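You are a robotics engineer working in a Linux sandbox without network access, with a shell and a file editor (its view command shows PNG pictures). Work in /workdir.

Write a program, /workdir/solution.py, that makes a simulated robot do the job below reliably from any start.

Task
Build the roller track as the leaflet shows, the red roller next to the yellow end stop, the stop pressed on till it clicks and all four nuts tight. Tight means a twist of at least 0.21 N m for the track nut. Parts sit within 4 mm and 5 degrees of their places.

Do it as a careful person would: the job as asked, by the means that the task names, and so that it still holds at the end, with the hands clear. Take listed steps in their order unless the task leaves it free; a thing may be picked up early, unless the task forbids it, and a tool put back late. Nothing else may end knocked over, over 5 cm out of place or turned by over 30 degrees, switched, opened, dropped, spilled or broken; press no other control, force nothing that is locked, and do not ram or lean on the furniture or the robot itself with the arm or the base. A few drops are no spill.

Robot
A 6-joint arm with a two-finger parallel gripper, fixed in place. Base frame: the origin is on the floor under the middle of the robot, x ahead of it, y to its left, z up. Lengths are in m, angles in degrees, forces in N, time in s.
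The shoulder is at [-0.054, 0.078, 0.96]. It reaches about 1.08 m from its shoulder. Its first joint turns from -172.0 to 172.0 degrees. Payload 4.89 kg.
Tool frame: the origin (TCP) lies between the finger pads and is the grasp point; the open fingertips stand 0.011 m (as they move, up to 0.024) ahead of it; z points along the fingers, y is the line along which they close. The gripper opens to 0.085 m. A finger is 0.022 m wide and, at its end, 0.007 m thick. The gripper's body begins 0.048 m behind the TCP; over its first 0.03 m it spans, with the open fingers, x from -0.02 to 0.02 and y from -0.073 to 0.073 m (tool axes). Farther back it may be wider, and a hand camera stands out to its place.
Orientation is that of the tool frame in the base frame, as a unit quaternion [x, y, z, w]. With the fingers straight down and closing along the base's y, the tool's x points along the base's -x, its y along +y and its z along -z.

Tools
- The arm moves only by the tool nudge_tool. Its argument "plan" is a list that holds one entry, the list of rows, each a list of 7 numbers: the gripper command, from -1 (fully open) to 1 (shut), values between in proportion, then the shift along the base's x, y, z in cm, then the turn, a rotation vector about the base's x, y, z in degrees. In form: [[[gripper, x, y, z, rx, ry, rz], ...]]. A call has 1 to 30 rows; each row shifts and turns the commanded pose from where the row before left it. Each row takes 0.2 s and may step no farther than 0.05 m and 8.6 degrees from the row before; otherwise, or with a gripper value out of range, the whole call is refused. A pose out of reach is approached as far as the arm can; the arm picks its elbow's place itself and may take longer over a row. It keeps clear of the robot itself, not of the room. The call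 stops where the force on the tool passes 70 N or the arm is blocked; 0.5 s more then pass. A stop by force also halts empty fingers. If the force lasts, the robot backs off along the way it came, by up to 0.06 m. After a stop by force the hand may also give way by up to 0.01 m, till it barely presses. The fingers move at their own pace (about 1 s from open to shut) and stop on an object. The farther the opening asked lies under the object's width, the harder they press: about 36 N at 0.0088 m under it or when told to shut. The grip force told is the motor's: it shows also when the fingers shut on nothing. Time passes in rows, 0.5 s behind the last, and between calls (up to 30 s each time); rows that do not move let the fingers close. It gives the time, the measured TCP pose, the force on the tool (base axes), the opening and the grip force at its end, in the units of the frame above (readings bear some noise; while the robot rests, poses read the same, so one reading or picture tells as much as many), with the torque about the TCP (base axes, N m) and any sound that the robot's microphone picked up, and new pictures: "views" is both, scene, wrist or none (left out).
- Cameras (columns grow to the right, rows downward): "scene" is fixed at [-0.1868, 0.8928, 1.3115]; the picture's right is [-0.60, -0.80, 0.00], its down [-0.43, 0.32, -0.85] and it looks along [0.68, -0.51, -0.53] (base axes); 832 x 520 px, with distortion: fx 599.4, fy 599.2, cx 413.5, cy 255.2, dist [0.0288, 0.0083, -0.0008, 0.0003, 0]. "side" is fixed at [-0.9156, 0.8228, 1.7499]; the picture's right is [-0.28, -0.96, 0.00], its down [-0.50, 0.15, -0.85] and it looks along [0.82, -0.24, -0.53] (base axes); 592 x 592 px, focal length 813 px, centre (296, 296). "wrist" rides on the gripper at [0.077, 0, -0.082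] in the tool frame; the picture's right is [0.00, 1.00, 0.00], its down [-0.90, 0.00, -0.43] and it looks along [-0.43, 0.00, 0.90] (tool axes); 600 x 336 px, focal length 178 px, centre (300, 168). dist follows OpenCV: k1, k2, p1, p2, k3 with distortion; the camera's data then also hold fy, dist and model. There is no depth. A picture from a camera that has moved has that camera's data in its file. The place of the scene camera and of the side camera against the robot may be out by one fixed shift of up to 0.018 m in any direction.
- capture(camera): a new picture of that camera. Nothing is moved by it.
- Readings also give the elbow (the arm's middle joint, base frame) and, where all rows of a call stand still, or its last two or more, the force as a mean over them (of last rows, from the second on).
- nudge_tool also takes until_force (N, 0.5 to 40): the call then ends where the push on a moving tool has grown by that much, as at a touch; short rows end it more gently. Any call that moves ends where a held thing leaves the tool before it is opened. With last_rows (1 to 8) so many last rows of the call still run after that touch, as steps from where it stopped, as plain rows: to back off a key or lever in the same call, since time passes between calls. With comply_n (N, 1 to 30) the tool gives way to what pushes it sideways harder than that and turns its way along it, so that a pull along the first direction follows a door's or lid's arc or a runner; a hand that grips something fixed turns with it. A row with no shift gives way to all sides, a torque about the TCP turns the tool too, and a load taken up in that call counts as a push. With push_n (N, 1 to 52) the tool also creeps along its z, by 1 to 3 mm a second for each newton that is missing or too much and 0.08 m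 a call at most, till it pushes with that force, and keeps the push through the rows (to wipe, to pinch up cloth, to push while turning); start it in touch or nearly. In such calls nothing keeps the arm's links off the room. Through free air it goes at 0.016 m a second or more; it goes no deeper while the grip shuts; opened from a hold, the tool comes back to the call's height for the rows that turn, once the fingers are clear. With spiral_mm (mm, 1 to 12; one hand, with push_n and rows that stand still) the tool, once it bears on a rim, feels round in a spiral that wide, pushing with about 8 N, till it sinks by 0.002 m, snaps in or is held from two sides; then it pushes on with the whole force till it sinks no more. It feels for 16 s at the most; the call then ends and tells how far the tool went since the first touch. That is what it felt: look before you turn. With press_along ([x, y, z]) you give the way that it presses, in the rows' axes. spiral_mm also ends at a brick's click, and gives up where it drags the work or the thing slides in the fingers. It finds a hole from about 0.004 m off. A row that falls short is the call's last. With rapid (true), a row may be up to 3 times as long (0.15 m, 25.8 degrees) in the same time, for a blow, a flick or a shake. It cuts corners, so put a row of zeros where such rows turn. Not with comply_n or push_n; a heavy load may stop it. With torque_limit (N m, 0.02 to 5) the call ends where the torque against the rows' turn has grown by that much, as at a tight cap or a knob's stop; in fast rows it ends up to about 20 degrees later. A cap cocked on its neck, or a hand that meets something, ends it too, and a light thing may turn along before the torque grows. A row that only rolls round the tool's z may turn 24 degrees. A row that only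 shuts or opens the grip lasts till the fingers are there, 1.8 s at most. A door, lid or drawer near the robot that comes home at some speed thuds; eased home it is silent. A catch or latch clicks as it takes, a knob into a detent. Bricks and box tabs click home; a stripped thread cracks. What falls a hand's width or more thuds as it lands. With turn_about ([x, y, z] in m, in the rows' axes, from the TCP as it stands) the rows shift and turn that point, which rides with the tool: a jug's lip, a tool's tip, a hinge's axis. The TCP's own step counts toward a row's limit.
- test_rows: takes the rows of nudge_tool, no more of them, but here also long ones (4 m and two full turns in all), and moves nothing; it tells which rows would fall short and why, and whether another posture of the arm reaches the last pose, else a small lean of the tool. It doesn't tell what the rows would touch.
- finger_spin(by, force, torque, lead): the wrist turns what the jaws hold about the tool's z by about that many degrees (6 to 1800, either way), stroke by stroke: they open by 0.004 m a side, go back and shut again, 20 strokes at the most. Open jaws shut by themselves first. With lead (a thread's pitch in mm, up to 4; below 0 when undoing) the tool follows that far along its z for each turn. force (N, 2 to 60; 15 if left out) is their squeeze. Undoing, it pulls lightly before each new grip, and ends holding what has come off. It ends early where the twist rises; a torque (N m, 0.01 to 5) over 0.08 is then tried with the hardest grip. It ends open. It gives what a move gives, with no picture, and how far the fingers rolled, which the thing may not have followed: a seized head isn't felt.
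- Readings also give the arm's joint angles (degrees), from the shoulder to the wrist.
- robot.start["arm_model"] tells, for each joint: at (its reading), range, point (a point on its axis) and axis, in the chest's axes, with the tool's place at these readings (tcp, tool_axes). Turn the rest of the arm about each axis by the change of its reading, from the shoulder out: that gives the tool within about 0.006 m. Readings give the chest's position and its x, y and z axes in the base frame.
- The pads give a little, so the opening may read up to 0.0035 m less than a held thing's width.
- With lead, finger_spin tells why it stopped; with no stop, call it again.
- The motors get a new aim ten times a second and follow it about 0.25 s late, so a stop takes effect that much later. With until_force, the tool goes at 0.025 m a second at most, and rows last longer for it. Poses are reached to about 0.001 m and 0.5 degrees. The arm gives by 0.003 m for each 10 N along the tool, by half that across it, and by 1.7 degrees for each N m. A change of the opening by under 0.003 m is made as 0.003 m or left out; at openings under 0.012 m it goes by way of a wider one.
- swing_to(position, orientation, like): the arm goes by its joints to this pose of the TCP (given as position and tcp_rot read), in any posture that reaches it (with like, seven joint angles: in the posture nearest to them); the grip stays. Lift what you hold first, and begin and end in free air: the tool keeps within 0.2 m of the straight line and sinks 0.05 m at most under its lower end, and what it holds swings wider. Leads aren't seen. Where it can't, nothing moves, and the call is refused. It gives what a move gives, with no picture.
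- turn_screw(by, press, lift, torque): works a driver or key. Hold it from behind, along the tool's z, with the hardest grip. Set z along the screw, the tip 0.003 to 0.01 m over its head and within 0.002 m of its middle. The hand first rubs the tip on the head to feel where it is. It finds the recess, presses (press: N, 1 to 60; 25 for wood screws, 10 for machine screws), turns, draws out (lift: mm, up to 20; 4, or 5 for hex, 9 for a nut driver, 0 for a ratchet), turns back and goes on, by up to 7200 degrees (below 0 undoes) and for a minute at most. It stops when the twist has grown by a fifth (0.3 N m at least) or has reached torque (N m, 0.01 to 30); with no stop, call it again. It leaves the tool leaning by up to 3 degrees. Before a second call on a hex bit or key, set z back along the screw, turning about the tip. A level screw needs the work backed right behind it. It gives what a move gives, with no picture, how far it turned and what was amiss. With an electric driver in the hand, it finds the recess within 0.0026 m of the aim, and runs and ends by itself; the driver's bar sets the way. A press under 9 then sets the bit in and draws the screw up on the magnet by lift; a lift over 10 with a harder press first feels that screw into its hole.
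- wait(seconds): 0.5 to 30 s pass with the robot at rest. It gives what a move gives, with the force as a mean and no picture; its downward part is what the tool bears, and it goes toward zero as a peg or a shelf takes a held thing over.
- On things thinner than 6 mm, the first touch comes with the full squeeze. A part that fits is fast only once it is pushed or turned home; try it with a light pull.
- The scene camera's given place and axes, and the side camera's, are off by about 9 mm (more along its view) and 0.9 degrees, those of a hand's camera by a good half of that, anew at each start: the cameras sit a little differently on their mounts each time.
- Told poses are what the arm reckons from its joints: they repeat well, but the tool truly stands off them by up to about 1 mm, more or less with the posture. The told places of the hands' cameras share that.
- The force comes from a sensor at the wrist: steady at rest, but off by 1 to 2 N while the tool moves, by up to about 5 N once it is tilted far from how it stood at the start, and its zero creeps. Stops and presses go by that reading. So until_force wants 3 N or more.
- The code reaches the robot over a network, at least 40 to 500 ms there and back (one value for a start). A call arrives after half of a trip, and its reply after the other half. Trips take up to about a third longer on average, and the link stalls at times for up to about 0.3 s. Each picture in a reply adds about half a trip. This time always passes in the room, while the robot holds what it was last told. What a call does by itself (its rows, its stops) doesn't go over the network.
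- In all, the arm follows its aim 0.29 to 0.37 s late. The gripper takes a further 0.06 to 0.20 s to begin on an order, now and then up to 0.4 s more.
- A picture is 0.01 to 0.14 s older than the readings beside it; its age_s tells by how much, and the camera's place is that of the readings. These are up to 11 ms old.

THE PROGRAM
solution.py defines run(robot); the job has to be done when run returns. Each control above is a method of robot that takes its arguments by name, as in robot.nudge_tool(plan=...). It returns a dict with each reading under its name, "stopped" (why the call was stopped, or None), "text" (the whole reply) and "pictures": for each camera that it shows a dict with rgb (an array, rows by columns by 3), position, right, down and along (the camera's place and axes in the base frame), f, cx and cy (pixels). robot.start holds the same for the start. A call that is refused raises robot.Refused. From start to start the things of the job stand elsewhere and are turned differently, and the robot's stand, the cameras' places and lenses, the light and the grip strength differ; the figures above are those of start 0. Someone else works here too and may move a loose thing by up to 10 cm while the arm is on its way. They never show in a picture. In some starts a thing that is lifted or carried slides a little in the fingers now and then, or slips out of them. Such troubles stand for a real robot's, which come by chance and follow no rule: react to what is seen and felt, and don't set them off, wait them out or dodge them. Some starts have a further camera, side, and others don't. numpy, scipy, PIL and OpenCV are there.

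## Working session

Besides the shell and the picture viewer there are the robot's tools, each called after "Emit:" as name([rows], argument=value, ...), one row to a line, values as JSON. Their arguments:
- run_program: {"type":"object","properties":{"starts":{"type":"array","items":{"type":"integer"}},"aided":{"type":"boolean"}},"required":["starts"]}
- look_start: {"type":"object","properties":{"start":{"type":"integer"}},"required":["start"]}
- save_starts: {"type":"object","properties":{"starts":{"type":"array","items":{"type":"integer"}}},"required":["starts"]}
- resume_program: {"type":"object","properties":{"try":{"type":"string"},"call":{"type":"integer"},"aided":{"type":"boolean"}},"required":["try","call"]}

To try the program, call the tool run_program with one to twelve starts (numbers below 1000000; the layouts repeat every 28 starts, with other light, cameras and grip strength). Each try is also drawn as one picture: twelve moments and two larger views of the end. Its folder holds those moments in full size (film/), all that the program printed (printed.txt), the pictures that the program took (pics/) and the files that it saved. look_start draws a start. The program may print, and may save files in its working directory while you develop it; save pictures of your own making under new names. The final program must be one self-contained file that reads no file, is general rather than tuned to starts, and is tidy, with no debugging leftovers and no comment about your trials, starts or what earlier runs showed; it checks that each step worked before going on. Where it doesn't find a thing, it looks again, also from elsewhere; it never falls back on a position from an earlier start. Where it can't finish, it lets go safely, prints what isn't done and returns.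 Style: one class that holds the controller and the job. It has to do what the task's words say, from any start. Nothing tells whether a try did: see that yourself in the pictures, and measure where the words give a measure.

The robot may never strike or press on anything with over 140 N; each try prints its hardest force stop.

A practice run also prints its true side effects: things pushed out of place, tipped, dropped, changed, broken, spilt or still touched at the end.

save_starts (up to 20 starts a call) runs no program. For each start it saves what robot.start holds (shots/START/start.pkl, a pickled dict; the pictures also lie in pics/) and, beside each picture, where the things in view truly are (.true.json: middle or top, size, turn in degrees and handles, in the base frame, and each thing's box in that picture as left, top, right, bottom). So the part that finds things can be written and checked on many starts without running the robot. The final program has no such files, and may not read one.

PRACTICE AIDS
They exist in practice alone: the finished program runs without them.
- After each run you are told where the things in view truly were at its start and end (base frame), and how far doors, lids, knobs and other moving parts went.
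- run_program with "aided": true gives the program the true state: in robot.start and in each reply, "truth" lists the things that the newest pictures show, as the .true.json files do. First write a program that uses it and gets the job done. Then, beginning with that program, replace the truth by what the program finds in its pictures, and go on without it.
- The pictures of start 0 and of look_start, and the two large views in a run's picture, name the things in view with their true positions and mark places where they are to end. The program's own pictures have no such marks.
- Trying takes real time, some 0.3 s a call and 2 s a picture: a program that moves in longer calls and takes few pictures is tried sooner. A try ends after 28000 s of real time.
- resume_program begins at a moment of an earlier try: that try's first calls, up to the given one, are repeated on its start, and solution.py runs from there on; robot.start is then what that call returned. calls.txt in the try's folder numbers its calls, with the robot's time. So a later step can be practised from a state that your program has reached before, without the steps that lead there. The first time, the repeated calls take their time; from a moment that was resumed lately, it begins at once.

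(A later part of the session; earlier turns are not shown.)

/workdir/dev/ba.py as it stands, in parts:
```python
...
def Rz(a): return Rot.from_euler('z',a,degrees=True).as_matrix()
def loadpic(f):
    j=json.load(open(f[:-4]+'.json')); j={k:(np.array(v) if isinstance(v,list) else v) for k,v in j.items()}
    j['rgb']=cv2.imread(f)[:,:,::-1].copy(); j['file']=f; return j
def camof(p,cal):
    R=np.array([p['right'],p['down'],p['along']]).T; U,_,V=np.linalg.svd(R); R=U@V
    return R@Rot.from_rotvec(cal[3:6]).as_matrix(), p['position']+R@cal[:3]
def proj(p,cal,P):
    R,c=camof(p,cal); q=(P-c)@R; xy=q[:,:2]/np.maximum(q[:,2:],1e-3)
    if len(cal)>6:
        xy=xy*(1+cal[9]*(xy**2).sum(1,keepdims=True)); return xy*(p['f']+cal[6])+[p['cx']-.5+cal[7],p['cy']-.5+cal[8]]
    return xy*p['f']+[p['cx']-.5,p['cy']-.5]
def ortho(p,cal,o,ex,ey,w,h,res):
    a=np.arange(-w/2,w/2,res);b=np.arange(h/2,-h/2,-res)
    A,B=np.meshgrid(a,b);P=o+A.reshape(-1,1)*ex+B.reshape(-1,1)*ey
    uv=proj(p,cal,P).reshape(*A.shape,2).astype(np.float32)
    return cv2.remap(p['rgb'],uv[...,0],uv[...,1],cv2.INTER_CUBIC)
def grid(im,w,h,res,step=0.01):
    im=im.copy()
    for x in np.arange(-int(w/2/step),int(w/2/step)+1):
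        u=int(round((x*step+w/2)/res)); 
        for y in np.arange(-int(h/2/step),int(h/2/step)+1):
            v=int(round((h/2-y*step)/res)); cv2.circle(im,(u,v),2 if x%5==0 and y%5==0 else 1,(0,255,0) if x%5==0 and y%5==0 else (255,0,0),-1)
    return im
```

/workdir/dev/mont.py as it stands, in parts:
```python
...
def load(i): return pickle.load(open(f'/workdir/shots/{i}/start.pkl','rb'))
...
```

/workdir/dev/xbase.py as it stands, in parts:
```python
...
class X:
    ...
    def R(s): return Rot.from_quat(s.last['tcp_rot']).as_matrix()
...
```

View /workdir/v/a.png

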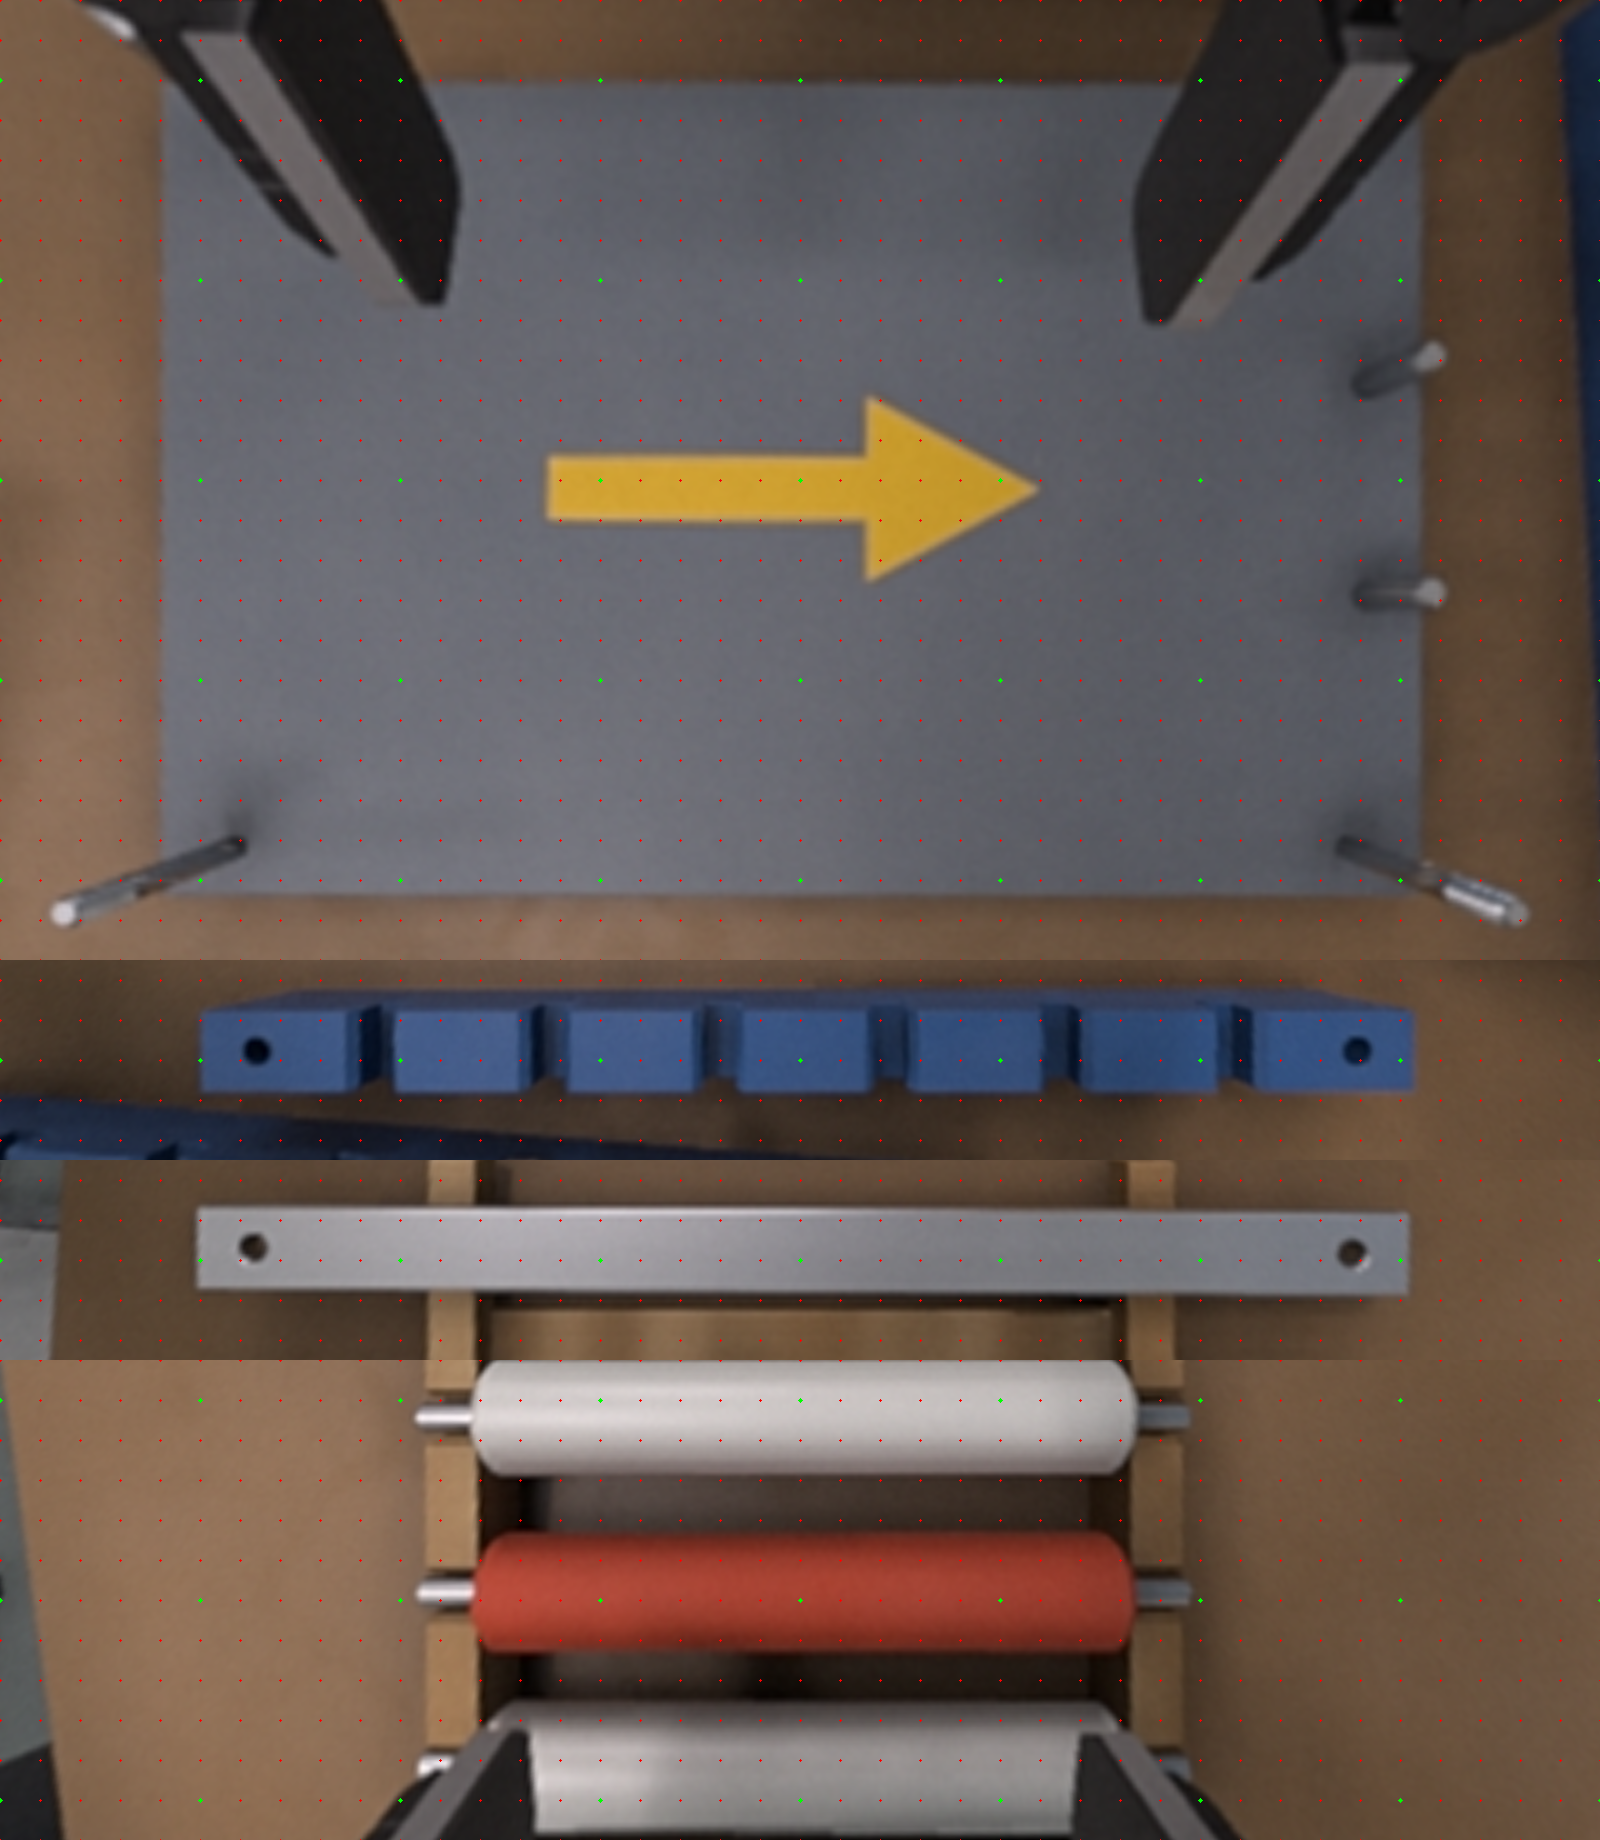

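```bash
cd /workdir; cat >> dev/ba.py <<'E'

def poly(pts,z,drop,ns):
    """ccw polygon at height z; ns samples per edge"""
    P=[];O=[]
    pts=np.array(pts,float)
    for i,n in enumerate(ns):
        a,b=pts[i],pts[(i+1)%len(pts)]
        if n==0: continue
        t=((np.arange(n)+1.)/(n+1))[:,None]; d=(b-a)/np.linalg.norm(b-a)
        P.append(np.c_[a+t*(b-a),np.full(n,z)]); O.append(np.tile([d[1],-d[0],0],(n,1)))
    P=np.vstack(P);O=np.vstack(O)
    return np.c_[P,O,np.tile([0,0,1.],(len(P),1)),np.tile([0,0,-drop],(len(P),1))]
def circ(x,y,z,r,sg,n=12,drop=0):
    a=np.arange(n)*2*np.pi/n; d=np.c_[np.cos(a),np.sin(a),0*a]
    return np.c_[[x,y,z]+r*d,sg*d,np.tile([0,0,1.],(n,1)),np.tile([0,0,-drop],(n,1))]
def rect(x0,x1,y0,y1): return [(x0,y0),(x1,y0),(x1,y1),(x0,y1)]
GM=np.zeros((336,600),np.uint8)
L=np.array([(228,194),(238,200),(239,232),(212,280),(220,322),(250,303),(300,303),(300,336),(28,336),(104,258),(148,258),(176,243),(214,194)])
cv2.fillPoly(GM,[L,np.c_[600-L[:,0],L[:,1]]],1)
GM=cv2.dilate(GM,np.ones((9,9),np.uint8))
def measure(p,cal,S,R,t,reach,lin=1.0):
    P=S[:,:3]@R.T+t;O=S[:,3:6]@R.T;N=S[:,6:9]@R.T;D=S[:,9:12]@R.T
    Rc,c=camof(p,cal)
    uv=proj(p,cal,P);tg=proj(p,cal,P+np.cross(N,O)*1e-4)-uv;tg/=np.linalg.norm(tg,axis=1,keepdims=True)+1e-12
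    n=np.c_[tg[:,1],-tg[:,0]];n*=np.sign((n*(proj(p,cal,P+O*1e-4)-uv)).sum(1))[:,None]
    ray=c-P;ray/=np.linalg.norm(ray,axis=1,keepdims=True)
    e=(n*(proj(p,cal,P+D)-uv)).sum(1)
    ok=((P-c)@Rc[:,2]>0.02)&((ray*N).sum(1)>0.3)&(uv[:,0]>6)&(uv[:,0]<593)&(uv[:,1]>6)&(uv[:,1]<329)
    if reach<3: ok&=~((e>0.2)&(e<2.8))
    ok[ok]&=GM[uv[ok,1].astype(int),uv[ok,0].astype(int)]==0
    idx=np.where(ok)[0]
    if not len(idx): return idx,uv[idx],n[idx]
    uv,n,tg=uv[idx],n[idx],tg[idx]
    key=('im',lin)
    if key not in p: p[key]=cv2.GaussianBlur((p['rgb']/255.).astype(np.float32)**lin,(0,0),0.6)
    s=np.arange(-reach-1,reach+1.01,0.5)
    prof=0
    for k in (-.7,.7):
        g=(uv+k*tg)[:,None]+s[None,:,None]*n[:,None]
        prof=prof+cv2.remap(p[key],g[...,0].astype(np.float32),g[...,1].astype(np.float32),cv2.INTER_CUBIC)/2
    G=np.linalg.norm(prof[:,2:]-prof[:,:-2],axis=2);s=s[1:-1]
    pk=(G[:,1:-1]>=G[:,:-2])&(G[:,1:-1]>G[:,2:])&(G[:,1:-1]>np.maximum(0.4*G.max(1,keepdims=True),0.02 if lin==1 else 0.004))
    k=pk.argmax(1)+1;r=np.arange(len(k));a,b,c_=G[r,k-1],G[r,k],G[r,k+1]
    off=s[k]+0.25*(a-c_)/np.minimum(a-2*b+c_,-1e-9)
    good=pk.any(1)
    return idx[good],(uv+off[:,None]*n)[good],n[good]
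E
cat > dev/ba1.py <<'E'
import sys; sys.path.insert(0,'/workdir/dev')
from ba import *
pics=[loadpic(f) for f in sorted(glob.glob(sys.argv[1]+'/pics/*wrist.png'))[2:]]
lin=float(sys.argv[2]); intr=int(sys.argv[3])
D=dict(bedt=6,bx=155,by=100,a0=-60,a1=18,a2=60,aw=8,ah=23,rx=150,ry=10,rh=136,rr=3.5,rz=30,pitch=42,sw=6,kx=150,ky=10,kh=136,kr=3.5,kz=18,sx=31,sy=42,sz=18,nr=3.5,nz=16,nR=13.5)
names=list(D)
def models(v):
    d={k:x/1000 for k,x in zip(names,v)};globals().update(d)
    m={}
    m['bed']=np.vstack([poly(rect(-bx,bx,-by,by),bedt,bedt,[60,40,60,40]),poly([(a0,-aw),(a1,-aw),(a1,-ah),(a2,0),(a1,ah),(a1,aw),(a0,aw)],bedt,0,[20,3,12,12,3,20,4])])
    xs=[-rx]+[(i-2.5)*pitch+s*sw for i in range(6) for s in(-1,1)]+[rx]
    m['rail']=np.vstack([poly(rect(xs[2*i],xs[2*i+1],-ry,ry),rz,rz,[6,4,6,4]) for i in range(7)]+[circ(s*rh,0,rz,rr,-1) for s in(-1,1)])
    m['bar']=np.vstack([poly(rect(-kx,kx,-ky,ky),kz,0.006,[50,5,50,5])]+[circ(s*kh,0,kz,kr,-1) for s in(-1,1)])
    m['stop']=poly(rect(-sx,sx,-sy,sy),sz,sz,[15,20,15,20])
    m['nut']=np.vstack([circ(0,0,nz,nr,-1),circ(0,0,nz,nR,1,24,nz)])
    return m
obj=[('bed',.651,.454,-44),('rail',.785,.285,49),('rail',.753,.184,45),('bar',.857,.122,49),('bar',.899,.085,49),('stop',.594,.234,152),('nut',.442,.422,0),('nut',.413,.367,0),('nut',.507,.302,0),('nut',.496,.401,0)]
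no=len(obj)
x=np.r_[np.zeros(10),0.74,np.array([[o[1],o[2],np.radians(o[3])] for o in obj]).ravel(),list(D.values()),np.zeros(len(pics)*3)]
x0=x.copy()
sig=np.r_[[.005]*3,[.01]*3,[2,2,2,.01] if intr else [1e-6]*4,.002,[.002,.002,.02]*no,[1.]*len(D),[.0002]*len(pics)*3]
def unpack(x): return x[:10],x[10],x[11:11+3*no].reshape(-1,3),x[11+3*no:11+3*no+len(D)],x[11+3*no+len(D):].reshape(-1,3)
for it,reach in enumerate([7,5,3,2,1.5,1.5]):
    cal,z,po,dv,pe=unpack(x);m=models(dv);obs=[]
    for j,p in enumerate(pics):
        for i,o in enumerate(obj):
            t=np.r_[po[i,:2],z]+pe[j]
            if np.linalg.norm(t-p['position'])>0.42: continue
            idx,q,n=measure(p,cal,m[o[0]],Rz(np.degrees(po[i,2])),t,reach,lin)
            if len(idx)>5: obs.append((j,i,idx,q,n))
    def res(x,parts=False):
        cal,z,po,dv,pe=unpack(x);m=models(dv);r=[]
        for j,i,idx,q,n in obs:
            c,s=np.cos(po[i,2]),np.sin(po[i,2])
            P=m[obj[i][0]][idx,:3]@np.array([[c,s,0],[-s,c,0],[0,0,1]])+np.r_[po[i,:2],z]+pe[j]
            r.append(((proj(pics[j],cal,P)-q)*n).sum(1))
        return r if parts else np.concatenate(r)
    act=np.arange(len(x)) if it>=2 else np.arange(11+3*no)
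    r=res(x);J=np.array([(res(x+np.eye(len(x))[k]*sig[k]*1e-3)-r)/1e-3 for k in act]).T
    dx=np.zeros(len(act))
    for k in range(15):
        e=r+J@dx;sc=max(0.25,reach*0.6**k);w=1/(1+(e/sc)**2)**2/0.3**2
        dx=np.linalg.solve(J.T@(J*w[:,None])+np.eye(len(act)),-J.T@(w*r)-((x-x0)/sig)[act])
    x[act]+=dx*sig[act];r=res(x)
    print(reach,len(r),np.median(abs(r)))
cal,z,po,dv,pe=unpack(x)
print('cal',np.round(cal[:3]*1000,2),np.round(np.degrees(cal[3:6]),3),np.round(cal[6:],3),'z',z)
print(np.c_[po[:,:2],np.degrees(po[:,2])].round(4))
print({k:round(float(v),2) for k,v in zip(names,dv)})
print((pe*1000).round(2).T)
np.save('/workdir/dev/cal.npy',x)
E
time python3 dev/ba1.py runs/003_start0 1 0;python3 dev/ba1.py runs/003_start0 2.2 0; python3 dev/ba1.py runs/003_start0 1 1
```

```text
7 5015 0.47828195564027387
5 5046 0.3677676483452169
3 4999 0.13761611138076393
2 4699 0.12352130313437139
1.5 4709 0.12420689359217787
1.5 4709 0.12536630042080832
cal [-0.43  1.41  3.01] [-0.099 -0.124 -0.487] [ 0. -0. -0.  0.] z 0.7394768778726871
[[ 6.502000e-01  4.543000e-01 -4.369580e+01]
 [ 7.847000e-01  2.856000e-01  4.952370e+01]
 [ 7.527000e-01  1.838000e-01  4.522610e+01]
 [ 8.562000e-01  1.217000e-01  4.919070e+01]
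 [ 8.986000e-01  8.510000e-02  4.919350e+01]
 [ 5.930000e-01  2.343000e-01  1.518735e+02]
 [ 4.420000e-01  4.225000e-01  0.000000e+00]
 [ 4.126000e-01  3.670000e-01 -0.000000e+00]
 [ 5.066000e-01  3.025000e-01 -0.000000e+00]
 [ 4.958000e-01  4.008000e-01  0.000000e+00]]
{'bedt': 7.6, 'bx': 154.88, 'by': 99.81, 'a0': -59.85, 'a1': 17.89, 'a2': 61.0, 'aw': 7.89, 'ah': 23.06, 'rx': 149.92, 'ry': 10.17, 'rh': 135.98, 'rr': 3.22, 'rz': 29.65, 'pitch': 43.05, 'sw': 6.34, 'kx': 150.1, 'ky': 10.32, 'kh': 136.0, 'kr': 3.21, 'kz': 17.11, 'sx': 30.97, 'sy': 41.92, 'sz': 17.76, 'nr': 3.43, 'nz': 15.75, 'nR': 13.63}
[[ 0.01 -0.07 -0.1   0.17  0.13  0.25 -0.11 -0.06  0.05 -0.11 -0.1  -0.08
   0.04 -0.06  0.03 -0.03  0.  ]
 [-0.08  0.11  0.08  0.05 -0.04 -0.07  0.18  0.01  0.19 -0.04  0.   -0.32
  -0.06 -0.05  0.07 -0.03  0.  ]
 [-0.07 -0.12 -0.27  0.1  -0.15  0.11  0.2   0.27  0.11  0.21 -0.38 -0.14
   0.49 -0.26 -0.05 -0.08  0.  ]]
7 5034 0.441642834850543
5 5038 0.34826282381758833
3 5013 0.12259418673050715
2 4730 0.1068713874763989
1.5 4731 0.10392368825046282
1.5 4731 0.10475671583486998
cal [-0.46  1.43  2.91] [-0.107 -0.124 -0.479] [ 0. -0. -0.  0.] z 0.7395968645420974
[[ 6.502000e-01  4.543000e-01 -4.370100e+01]
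 [ 7.847000e-01  2.856000e-01  4.950080e+01]
 [ 7.527000e-01  1.838000e-01  4.521520e+01]
 [ 8.561000e-01  1.217000e-01  4.916460e+01]
 [ 8.985000e-01  8.510000e-02  4.919090e+01]
 [ 5.929000e-01  2.343000e-01  1.518765e+02]
 [ 4.419000e-01  4.225000e-01  0.000000e+00]
 [ 4.124000e-01  3.670000e-01 -0.000000e+00]
 [ 5.065000e-01  3.025000e-01 -0.000000e+00]
 [ 4.959000e-01  4.009000e-01  0.000000e+00]]
{'bedt': 7.52, 'bx': 154.72, 'by': 99.67, 'a0': -59.69, 'a1': 18.14, 'a2': 60.65, 'aw': 7.71, 'ah': 22.77, 'rx': 149.79, 'ry': 9.98, 'rh': 135.99, 'rr': 3.58, 'rz': 29.61, 'pitch': 43.04, 'sw': 6.4, 'kx': 149.93, 'ky': 10.1, 'kh': 136.05, 'kr': 3.53, 'kz': 17.17, 'sx': 30.82, 'sy': 41.77, 'sz': 17.7, 'nr': 3.82, 'nz': 15.91, 'nR': 13.65}
[[ 0.05 -0.11 -0.1   0.13  0.08  0.27 -0.14 -0.02  0.05 -0.12 -0.12 -0.02
  -0.02  0.07  0.01 -0.05  0.  ]
 [-0.09  0.11  0.09  0.05 -0.08 -0.07  0.17  0.02  0.16 -0.11  0.02 -0.31
  -0.02  0.03  0.08 -0.04  0.  ]
 [-0.12 -0.15 -0.2   0.15 -0.14  0.09  0.19  0.24  0.13  0.28 -0.32 -0.12
   0.4  -0.24 -0.08 -0.13  0.  ]]
7 5015 0.4484350224751366
5 5045 0.3678145595058098
3 4992 0.14205047512990063
2 4701 0.1238115452796929
1.5 4707 0.12303675225714215
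1.5 4708 0.12477233486965483
cal [-0.43  1.31  2.86] [-0.101 -0.134 -0.483] [ 0.113 -0.02  -0.093  0.   ] z 0.7394791004856371
[[ 6.502000e-01  4.543000e-01 -4.370460e+01]
 [ 7.847000e-01  2.856000e-01  4.951920e+01]
 [ 7.527000e-01  1.838000e-01  4.521800e+01]
 [ 8.562000e-01  1.217000e-01  4.918490e+01]
 [ 8.986000e-01  8.510000e-02  4.919670e+01]
 [ 5.930000e-01  2.344000e-01  1.518727e+02]
 [ 4.420000e-01  4.225000e-01  0.000000e+00]
 [ 4.125000e-01  3.670000e-01 -0.000000e+00]
 [ 5.066000e-01  3.025000e-01  0.000000e+00]
 [ 4.958000e-01  4.008000e-01  0.000000e+00]]
{'bedt': 7.58, 'bx': 154.87, 'by': 99.84, 'a0': -59.81, 'a1': 17.89, 'a2': 60.95, 'aw': 7.9, 'ah': 23.07, 'rx': 149.93, 'ry': 10.17, 'rh': 136.0, 'rr': 3.22, 'rz': 29.65, 'pitch': 43.05, 'sw': 6.35, 'kx': 150.11, 'ky': 10.33, 'kh': 136.0, 'kr': 3.2, 'kz': 17.11, 'sx': 30.97, 'sy': 41.91, 'sz': 17.76, 'nr': 3.48, 'nz': 15.77, 'nR': 13.63}
[[ 0.06 -0.06 -0.08  0.2   0.09  0.24 -0.12 -0.08  0.08 -0.12 -0.11 -0.1
   0.03 -0.05  0.02 -0.03  0.  ]
 [-0.04  0.11  0.09  0.04 -0.05 -0.08  0.18  0.04  0.17 -0.01  0.   -0.33
  -0.12 -0.05  0.07 -0.01  0.  ]
 [-0.06 -0.14 -0.27  0.09 -0.13  0.11  0.21  0.29  0.1   0.18 -0.34 -0.12
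   0.48 -0.26 -0.06 -0.1   0.  ]]
real	0m3.557s
user	0m4.352s
sys	0m0.099s
```

```bash
cd /workdir; python3 dev/ba1.py runs/003_start0 1.7 0 >/dev/null; python3 - <<'E'
import sys; sys.path.insert(0,'dev')
from ba import *
x=np.load('dev/cal.npy');cal=x[:10];z=x[10];po=x[11:41].reshape(-1,3)
d='runs/003_start0/pics/%03d_wrist.png'
def vert(n,o,R,t,w=0.03,h=0.07,res=0.0001,step=0.005,ex=None):
    p=loadpic(d%n);O=R@o+t
    v=O-p['position'];v[2]=0;v/=np.linalg.norm(v);e=np.cross(v,[0,0,1]) if ex is None else ex
    return grid(ortho(p,cal,O,e,np.array([0,0,1.]),w,h,res),w,h,res,step)[:700,:300]
R=Rz(np.degrees(po[0,2]));t=np.r_[po[0,:2],z]
a=[vert(25,[-.136,-.088,.03],R,t),vert(22,[.136,-.088,.03],R,t),vert(11,[.136,.088,.03],R,t),vert(25,[.143,-.026,.03],R,t),vert(22,[.143,-.026,.03],R,t),vert(20,[.143,.026,.03],R,t)]
def top(n,o,R,t,w=0.03,res=0.0001):
    return grid(ortho(loadpic(d%n),cal,R@o+t,R[:,0],R[:,1],w,w,res),w,w,res,0.005)[:300,:300]
b=[top(7,[.136,-.088,.058],R,t),top(9,[-.136,-.088,.058],R,t),top(11,[.136,-.088,.058],R,t),top(11,[.143,-.026,.028],R,t),top(7,[.143,-.026,.028],R,t),top(7,[.143,.026,.028],R,t)]
R=Rz(np.degrees(po[5,2]));t=np.r_[po[5,:2],z]
c=[grid(ortho(loadpic(d%n),cal,R@[-.031,0,.009]+t,R[:,1],R[:,2],.09,.03,.0001),.09,.03,.0001,.005)[:300,:900] for n in (13,15)]
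R=Rz(np.degrees(po[1,2]));t=np.r_[po[1,:2],z]
e=[grid(ortho(loadpic(d%n),cal,R@[0.1,.01,.015]+t,R[:,0],R[:,2],.09,.04,.0001),.09,.04,.0001,.005)[:400,:900] for n in (20,6)]
cv2.imwrite('v/a.png',np.clip(np.vstack([np.hstack(a),np.hstack(b),np.hstack(c),np.hstack(e)])*1.4,0,255)[:,:,::-1])
E
```

```text
[ WARN:0@0.739] global loadsave.cpp:1063 imwrite_ Unsupported depth image for selected encoder is fallbacked to CV_8U.
```

View /workdir/v/a.png

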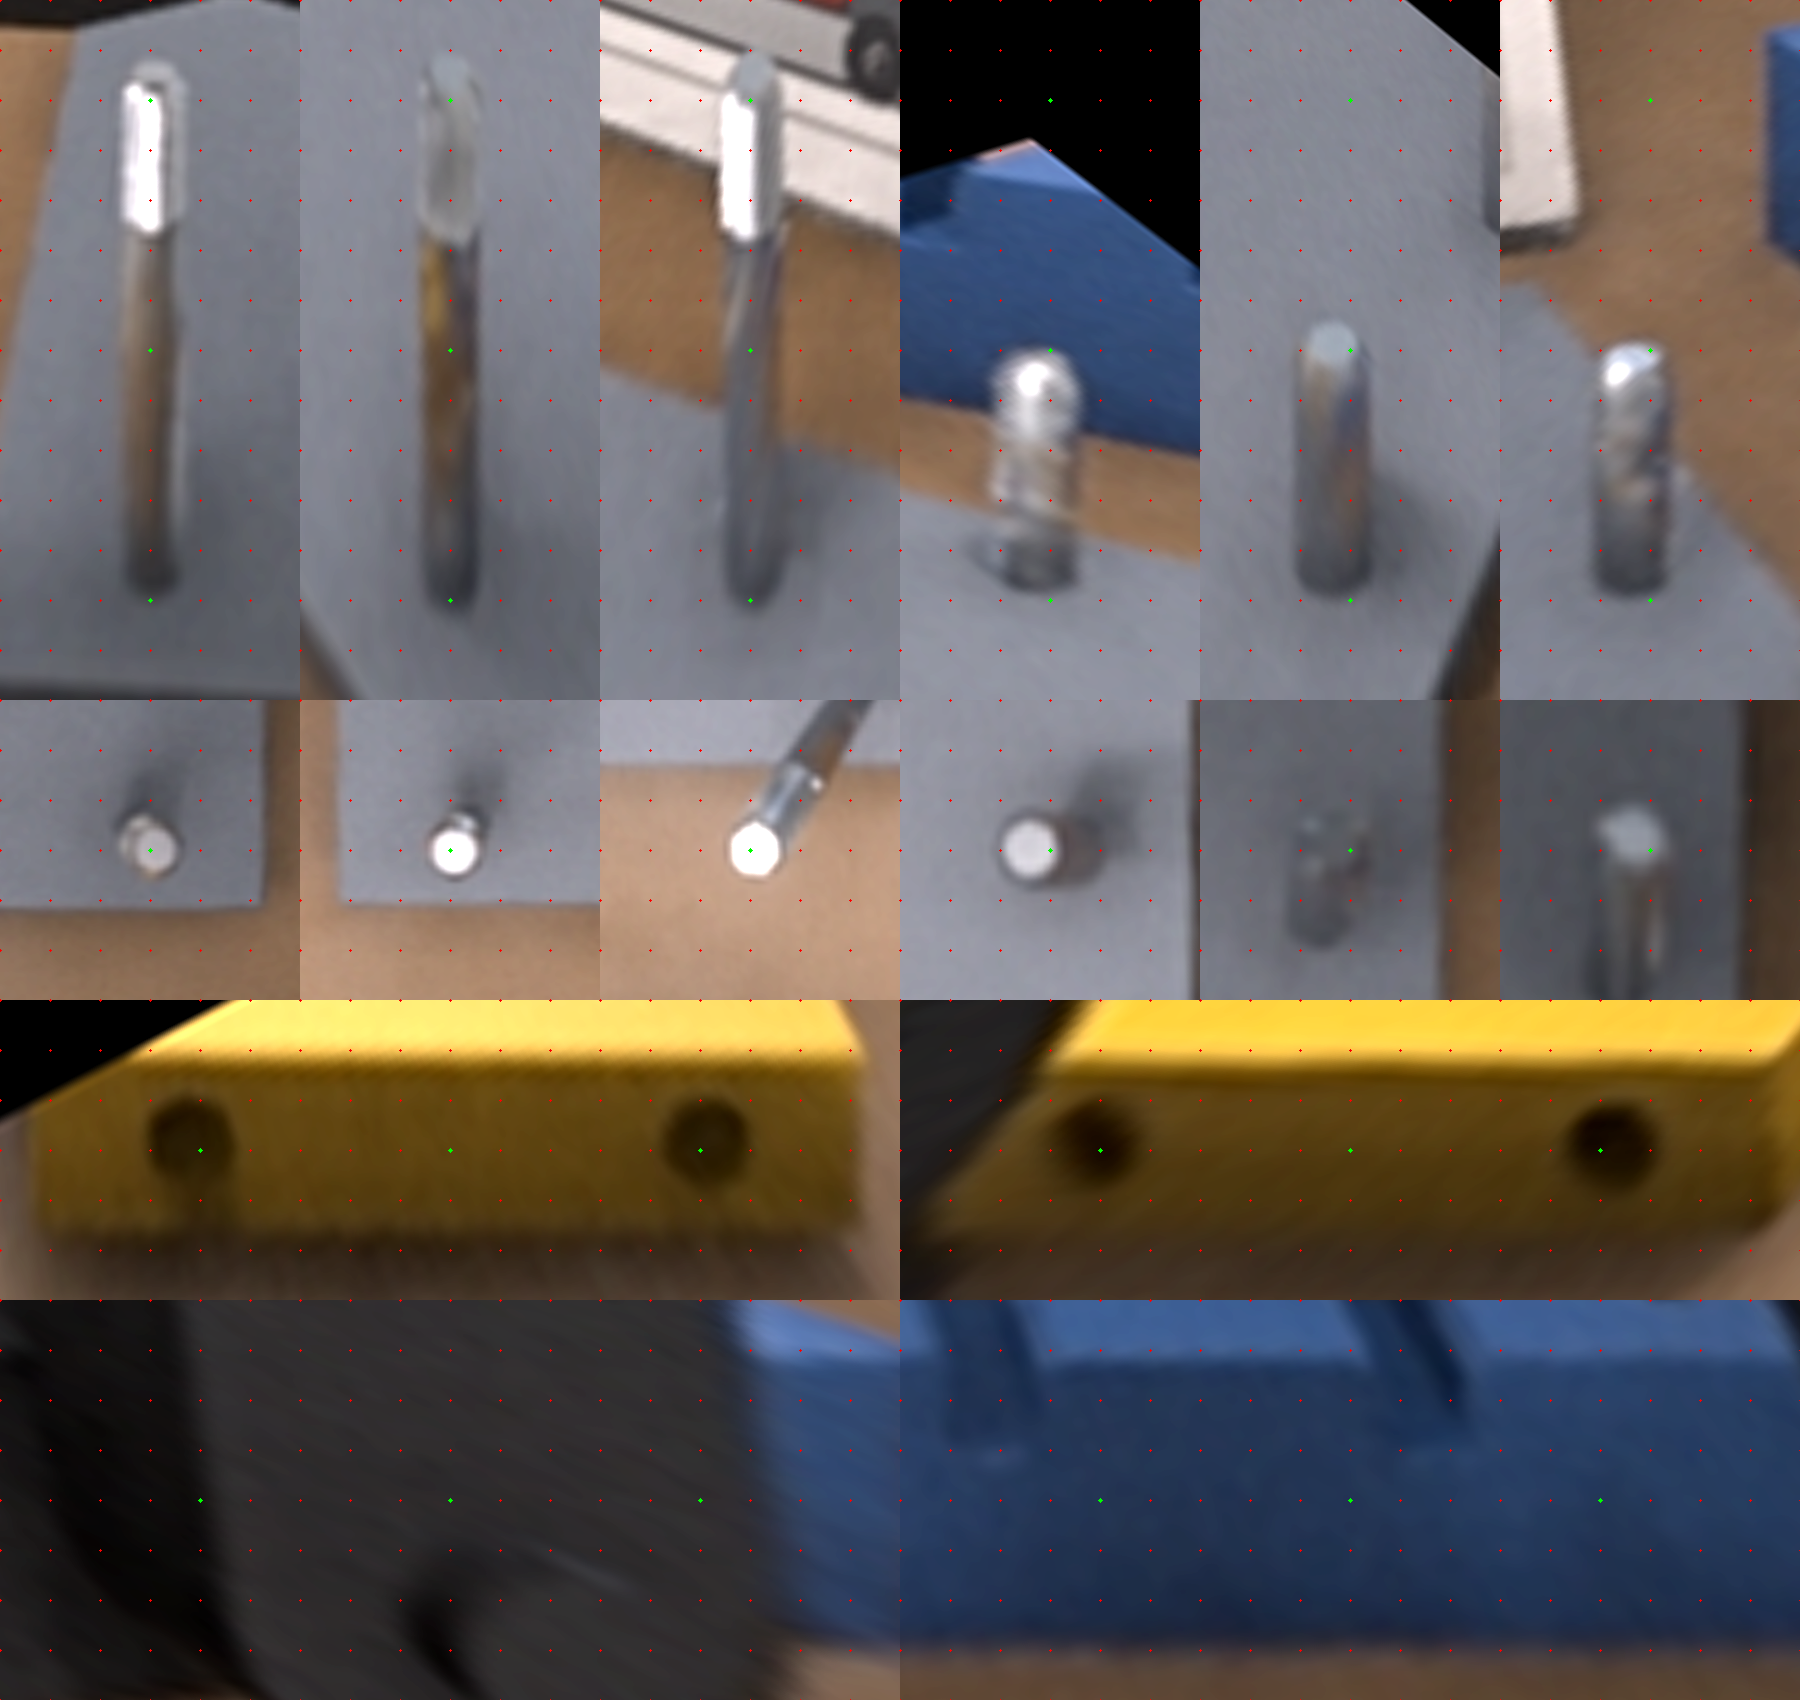

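```bash
cd /workdir; cat > dev/xbase.py <<'E'
import numpy as np, pickle, time
from scipy.spatial.transform import Rotation as Rot
def Rz(a): return Rot.from_euler('z',a,degrees=True).as_matrix()
def Ry(a): return Rot.from_euler('y',a,degrees=True).as_matrix()
def Rx(a): return Rot.from_euler('x',a,degrees=True).as_matrix()
R0=np.diag([-1.,1,-1])
def down(h,pitch=0,roll=0): return Rz(h)@Ry(pitch)@Rx(roll)@R0
def u(a): return np.array([np.cos(np.radians(a)),np.sin(np.radians(a)),0])
Z=np.array([0,0,1.])
def tip(w): return 0.011+np.sqrt(.05715**2-(w/2-.0057)**2)-.0437
class X:
    def __init__(s,robot,g=-1):
        s.r=robot; s.last=robot.start; s.g=g; s.sync()
    def sync(s): s.cp=s.p; s.cR=s.R
    @property
    def p(s): return np.array(s.last['position'])
    @property
    def R(s): return Rot.from_quat(s.last['tcp_rot']).as_matrix()
    def show(s,tag='',ref=None):
        r=s.last
        p=r['position'] if ref is None else np.round(ref[1].T@(s.p-ref[0])*1000,1)
        F=np.array(r.get('mean force',r['wrist_force']));T=np.array(r['ft_torque'])
        if ref is not None: F=ref[1].T@F;T=ref[1].T@T
        extra=[l for l in r['text'].split('\n') if l.split(':')[0] not in('time','position','tcp_rot','wrist_force','mean force','ft_torque','width','grasp_force','joint angles','elbow','chest position','chest axes',"joints allow a turn about the tool's z of")]
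        print(tag,'t',r['time'],'p',p,'dR',np.round(Rot.from_matrix((np.eye(3) if ref is None else ref[1].T)@s.R@s.cR.T@(np.eye(3) if ref is None else ref[1])).as_rotvec(degrees=True),2),'F',F.round(1),'T',T.round(2),'w',r['width'],r['grasp_force'],'stop',r['stopped'],extra,flush=True)
    def nudge(s,rows,**k):
        s.last=s.r.nudge_tool(plan=[[[float(x) for x in r] for r in rows]],**k)
        for r in rows:
            s.cp=s.cp+np.array(r[1:4])/100; s.cR=Rot.from_rotvec(r[4:],degrees=True).as_matrix()@s.cR
        if s.last['stopped'] or 'push_n' in k or 'comply_n' in k: s.sync()
        return s.last
    def move(s,p,R=None,step=0.04,astep=8,hold=2,**k):
        p=np.array(p,float); R=s.cR if R is None else R
        while True:
            d=p-s.cp; w=Rot.from_matrix(R@s.cR.T).as_rotvec(degrees=True)
            n=int(max(1,np.ceil(np.linalg.norm(d)/step),np.ceil(np.linalg.norm(w)/astep)))
            row=[s.g,*(d/n*100),*(w/n)]
            if n+hold<=30:
                return s.nudge([row]*n+[[s.g,0,0,0,0,0,0]]*hold,**k)
            s.nudge([row]*min(n,30),**{a:b for a,b in k.items() if a!='views'})
            if s.last['stopped']: return s.last
    def by(s,d,**k): return s.move(s.cp+d,**k)
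    def grip(s,w,n=2,**k):
        s.g=float(np.clip(1-2*w/0.085,-1,1)); return s.nudge([[s.g,0,0,0,0,0,0]]*n,**k)
    def cam_at(s,target,dist,h,tilt=0,**k):
        R=down(h,25.5-tilt)
        al=R@np.array([-0.43,0,0.9028]); c=np.array(target)-al*dist
        s.move(c-R@np.array([0.077,0,-0.082]),R,views='wrist',**k); s.show('cam')
    def truth(s,name): return [t for t in s.r.start['truth'] if t['name']==name]
BY=-43.70;BR=Rz(BY);B=np.array([.6502,.4543,.7396]);ref=(B,BR)
def bed(x,y,z): return B+BR@np.array([x,y,z])/1000
E
cat dev/xbase.py > solution.py; cat >> solution.py <<'E'
def run(robot):
    x=X(robot)
    c=np.array([.7847,.2856,.7396]);h=49.5
    x.move(c+Z*.15,down(h))
    for w in (.075,.065,.055,.045,.032):
        x.grip(w,views='wrist'); x.show('open')
    x.move(c+Z*(.012+tip(.02)),down(h),step=.02,views='wrist');x.show('down')
    x.grip(0,views='wrist');x.show('grip')
    x.by(Z*.1,views='wrist');x.show('lift')
    x.last=robot.wait(seconds=2);x.show('weigh')
    z0=58+12+tip(.02)*1000
    x.move(bed(0,-88,z0+30),down(BY));x.show('over',ref)
    x.move(bed(0,-88,z0+4),down(BY),views='both');x.show('hover',ref)
    for dx,dy in [(0,0),(0,.7),(0,-.7),(0,1.4),(0,-1.4),(1,0),(-1,0),(2,0),(-2,0),(0,2.1),(0,-2.1),(0,3),(0,-3)]:
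        x.move(bed(dx,-88+dy,z0+3),down(BY));x.show('at %s %s'%(dx,dy),ref)
        x.by(-Z*.011,step=.001,until_force=4);x.show('   in',ref)
        x.last=robot.wait(seconds=1);x.show('   w',ref)
        x.move(bed(dx,-88+dy,z0+4),down(BY),step=.005,views='wrist');x.show('   out',ref)
E
```

```text
(no output)
```

Emit:
run_program(starts=[0])

```text
start 0: the program ran to its end; ended at 120 s after 64 calls; force stops 0; side effects: track rail0 is still touched; picture: runs/006_start0/film.png
truly, at the start (base frame, m): track bed middle [0.651, 0.454, 0.769], turned -44.0 degrees; side rail middle [0.785, 0.285, 0.755], turned 49.0 degrees; keeper bar middle [0.857, 0.122, 0.755], turned 49.0 degrees; side rail middle [0.753, 0.184, 0.755], turned 45.0 degrees; keeper bar middle [0.899, 0.085, 0.755], turned 49.0 degrees; track roller middle [0.351, 0.632, 0.76], turned -53.0 degrees; track roller middle [0.377, 0.598, 0.76], turned -53.0 degrees; track roller middle [0.404, 0.564, 0.76], turned -53.0 degrees; track roller middle [0.273, 0.734, 0.76], turned -53.0 degrees; track roller middle [0.299, 0.7, 0.76], turned -53.0 degrees; brake roller middle [0.325, 0.666, 0.76], turned -53.0 degrees; track nut middle [0.442, 0.422, 0.748], turned -175.0 degrees; track nut middle [0.413, 0.367, 0.748], turned 21.0 degrees; track nut middle [0.507, 0.302, 0.748], turned -45.0 degrees; track nut middle [0.496, 0.401, 0.748], turned -24.0 degrees; end stop middle [0.594, 0.234, 0.749], turned 152.0 degrees
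truly, at the end (base frame, m): track bed middle [0.651, 0.454, 0.769], turned -44.0 degrees; side rail middle [0.588, 0.388, 0.816], turned -44.0 degrees; keeper bar middle [0.857, 0.122, 0.755], turned 49.0 degrees; side rail middle [0.753, 0.184, 0.755], turned 45.0 degrees; keeper bar middle [0.899, 0.085, 0.755], turned 49.0 degrees; track roller middle [0.351, 0.632, 0.76], turned -53.0 degrees; track roller middle [0.377, 0.598, 0.76], turned -53.0 degrees; track roller middle [0.404, 0.564, 0.76], turned -53.0 degrees; track roller middle [0.273, 0.734, 0.76], turned -53.0 degrees; track roller middle [0.299, 0.7, 0.76], turned -53.0 degrees; brake roller middle [0.325, 0.666, 0.76], turned -53.0 degrees; track nut middle [0.442, 0.422, 0.748], turned -175.0 degrees; track nut middle [0.413, 0.367, 0.748], turned 21.0 degrees; track nut middle [0.507, 0.302, 0.748], turned -45.0 degrees; track nut middle [0.496, 0.401, 0.748], turned -24.0 degrees; end stop middle [0.594, 0.234, 0.749], turned 152.0 degrees
0.8 p [ -0.5 -85.6  97.8] dR [-0.34  0.23  0.01] F [-0.4  0.  -3.9] T [-0.01 -0.06 -0.04] w 0.0201 36.0 stop None []
at 0 -2.1 t 102.2 p [  0.3 -89.6  97.7] dR [-0.34  0.23  0.01] F [-0.1  0.2 -3.9] T [-0.01 -0.01  0.  ] w 0.0201 35.8 stop None []
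   in t 104.2 p [  0.2 -89.4  93.9] dR [-0. -0.  0.] F [-0.1  1.  -3.7] T [ 0.02 -0.05 -0.12] w 0.0201 35.5 stop stopped in row 7: the force on the tool changed by as much as was asked; the commanded pose now lies on the row's line, as far along as the tool got ["stopped in row 7: the force on the tool changed by as much as was asked; the commanded pose now lies on the row's line, as far along as the tool got"]
   w t 105.8 p [  0.2 -89.3  94.2] dR [ 0.11  0.04 -0.04] F [-0.3  0.9 -3.7] T [-0.03 -0.07 -0.08] w 0.0201 35.7 stop None []
   out t 107.2 p [ -0.5 -90.5  97.8] dR [0.17 0.19 0.27] F [-0.1 -0.1 -3.9] T [-0.01  0.05  0.  ] w 0.0201 36.2 stop None []
at 0 3 t 108.5 p [  0.1 -84.9  97.6] dR [0.17 0.19 0.27] F [-0.3 -0.1 -4.1] T [ 0.06 -0.07 -0.01] w 0.0201 35.8 stop None []
   in t 110.3 p [ -0.  -85.1  94.8] dR [ 0.  0. -0.] F [ 0.6 -0.1 -2.5] T [ 0.02  0.18 -0.01] w 0.0201 35.8 stop stopped in row 6: the force on the tool changed by as much as was asked; the commanded pose now lies on the row's line, as far along as the tool got ["stopped in row 6: the force on the tool changed by as much as was asked; the commanded pose now lies on the row's line, as far along as the tool got"]
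   w t 111.9 p [ -0.  -85.1  94.9] dR [ 0.04 -0.11 -0.  ] F [ 0.1 -0.2 -2.6] T [0.03 0.15 0.  ] w 0.0201 36.0 stop None []
   out t 113.3 p [  0.1 -85.   98.5] dR [ 0.32 -0.49 -0.2 ] F [-0.3  0.1 -4. ] T [ 0.02 -0.05 -0.03] w 0.0201 35.6 stop None []
at 0 -3 t 114.7 p [ -0.2 -91.4  97.1] dR [ 0.32 -0.49 -0.09] F [-0.   0.3 -3.4] T [0.02 0.08 0.  ] w 0.0201 36.1 stop None []
   in t 116.6 p [ -0.1 -91.1  94.9] dR [ 0. -0. -0.] F [ 0.2  0.4 -1.6] T [ 0.01  0.25 -0.02] w 0.0201 36.0 stop stopped in row 7: the force on the tool changed by as much as was asked; the commanded pose now lies on the row's line, as far along as the tool got ["stopped in row 7: the force on the tool changed by as much as was asked; the commanded pose now lies on the row's line, as far along as the tool got"]
   w t 118.2 p [ -0.1 -91.1  95.1] dR [ 0.04 -0.11  0.11] F [ 0.2  0.3 -2. ] T [-0.01  0.21 -0.01] w 0.0201 35.7 stop None []
   out t 119.6 p [ -0.4 -91.   97.9] dR [-0.21 -0.7  -0.09] F [-0.2  0.1 -3.8] T [-0.02 -0.02 -0.02] w 0.0201 35.4 stop None []
```

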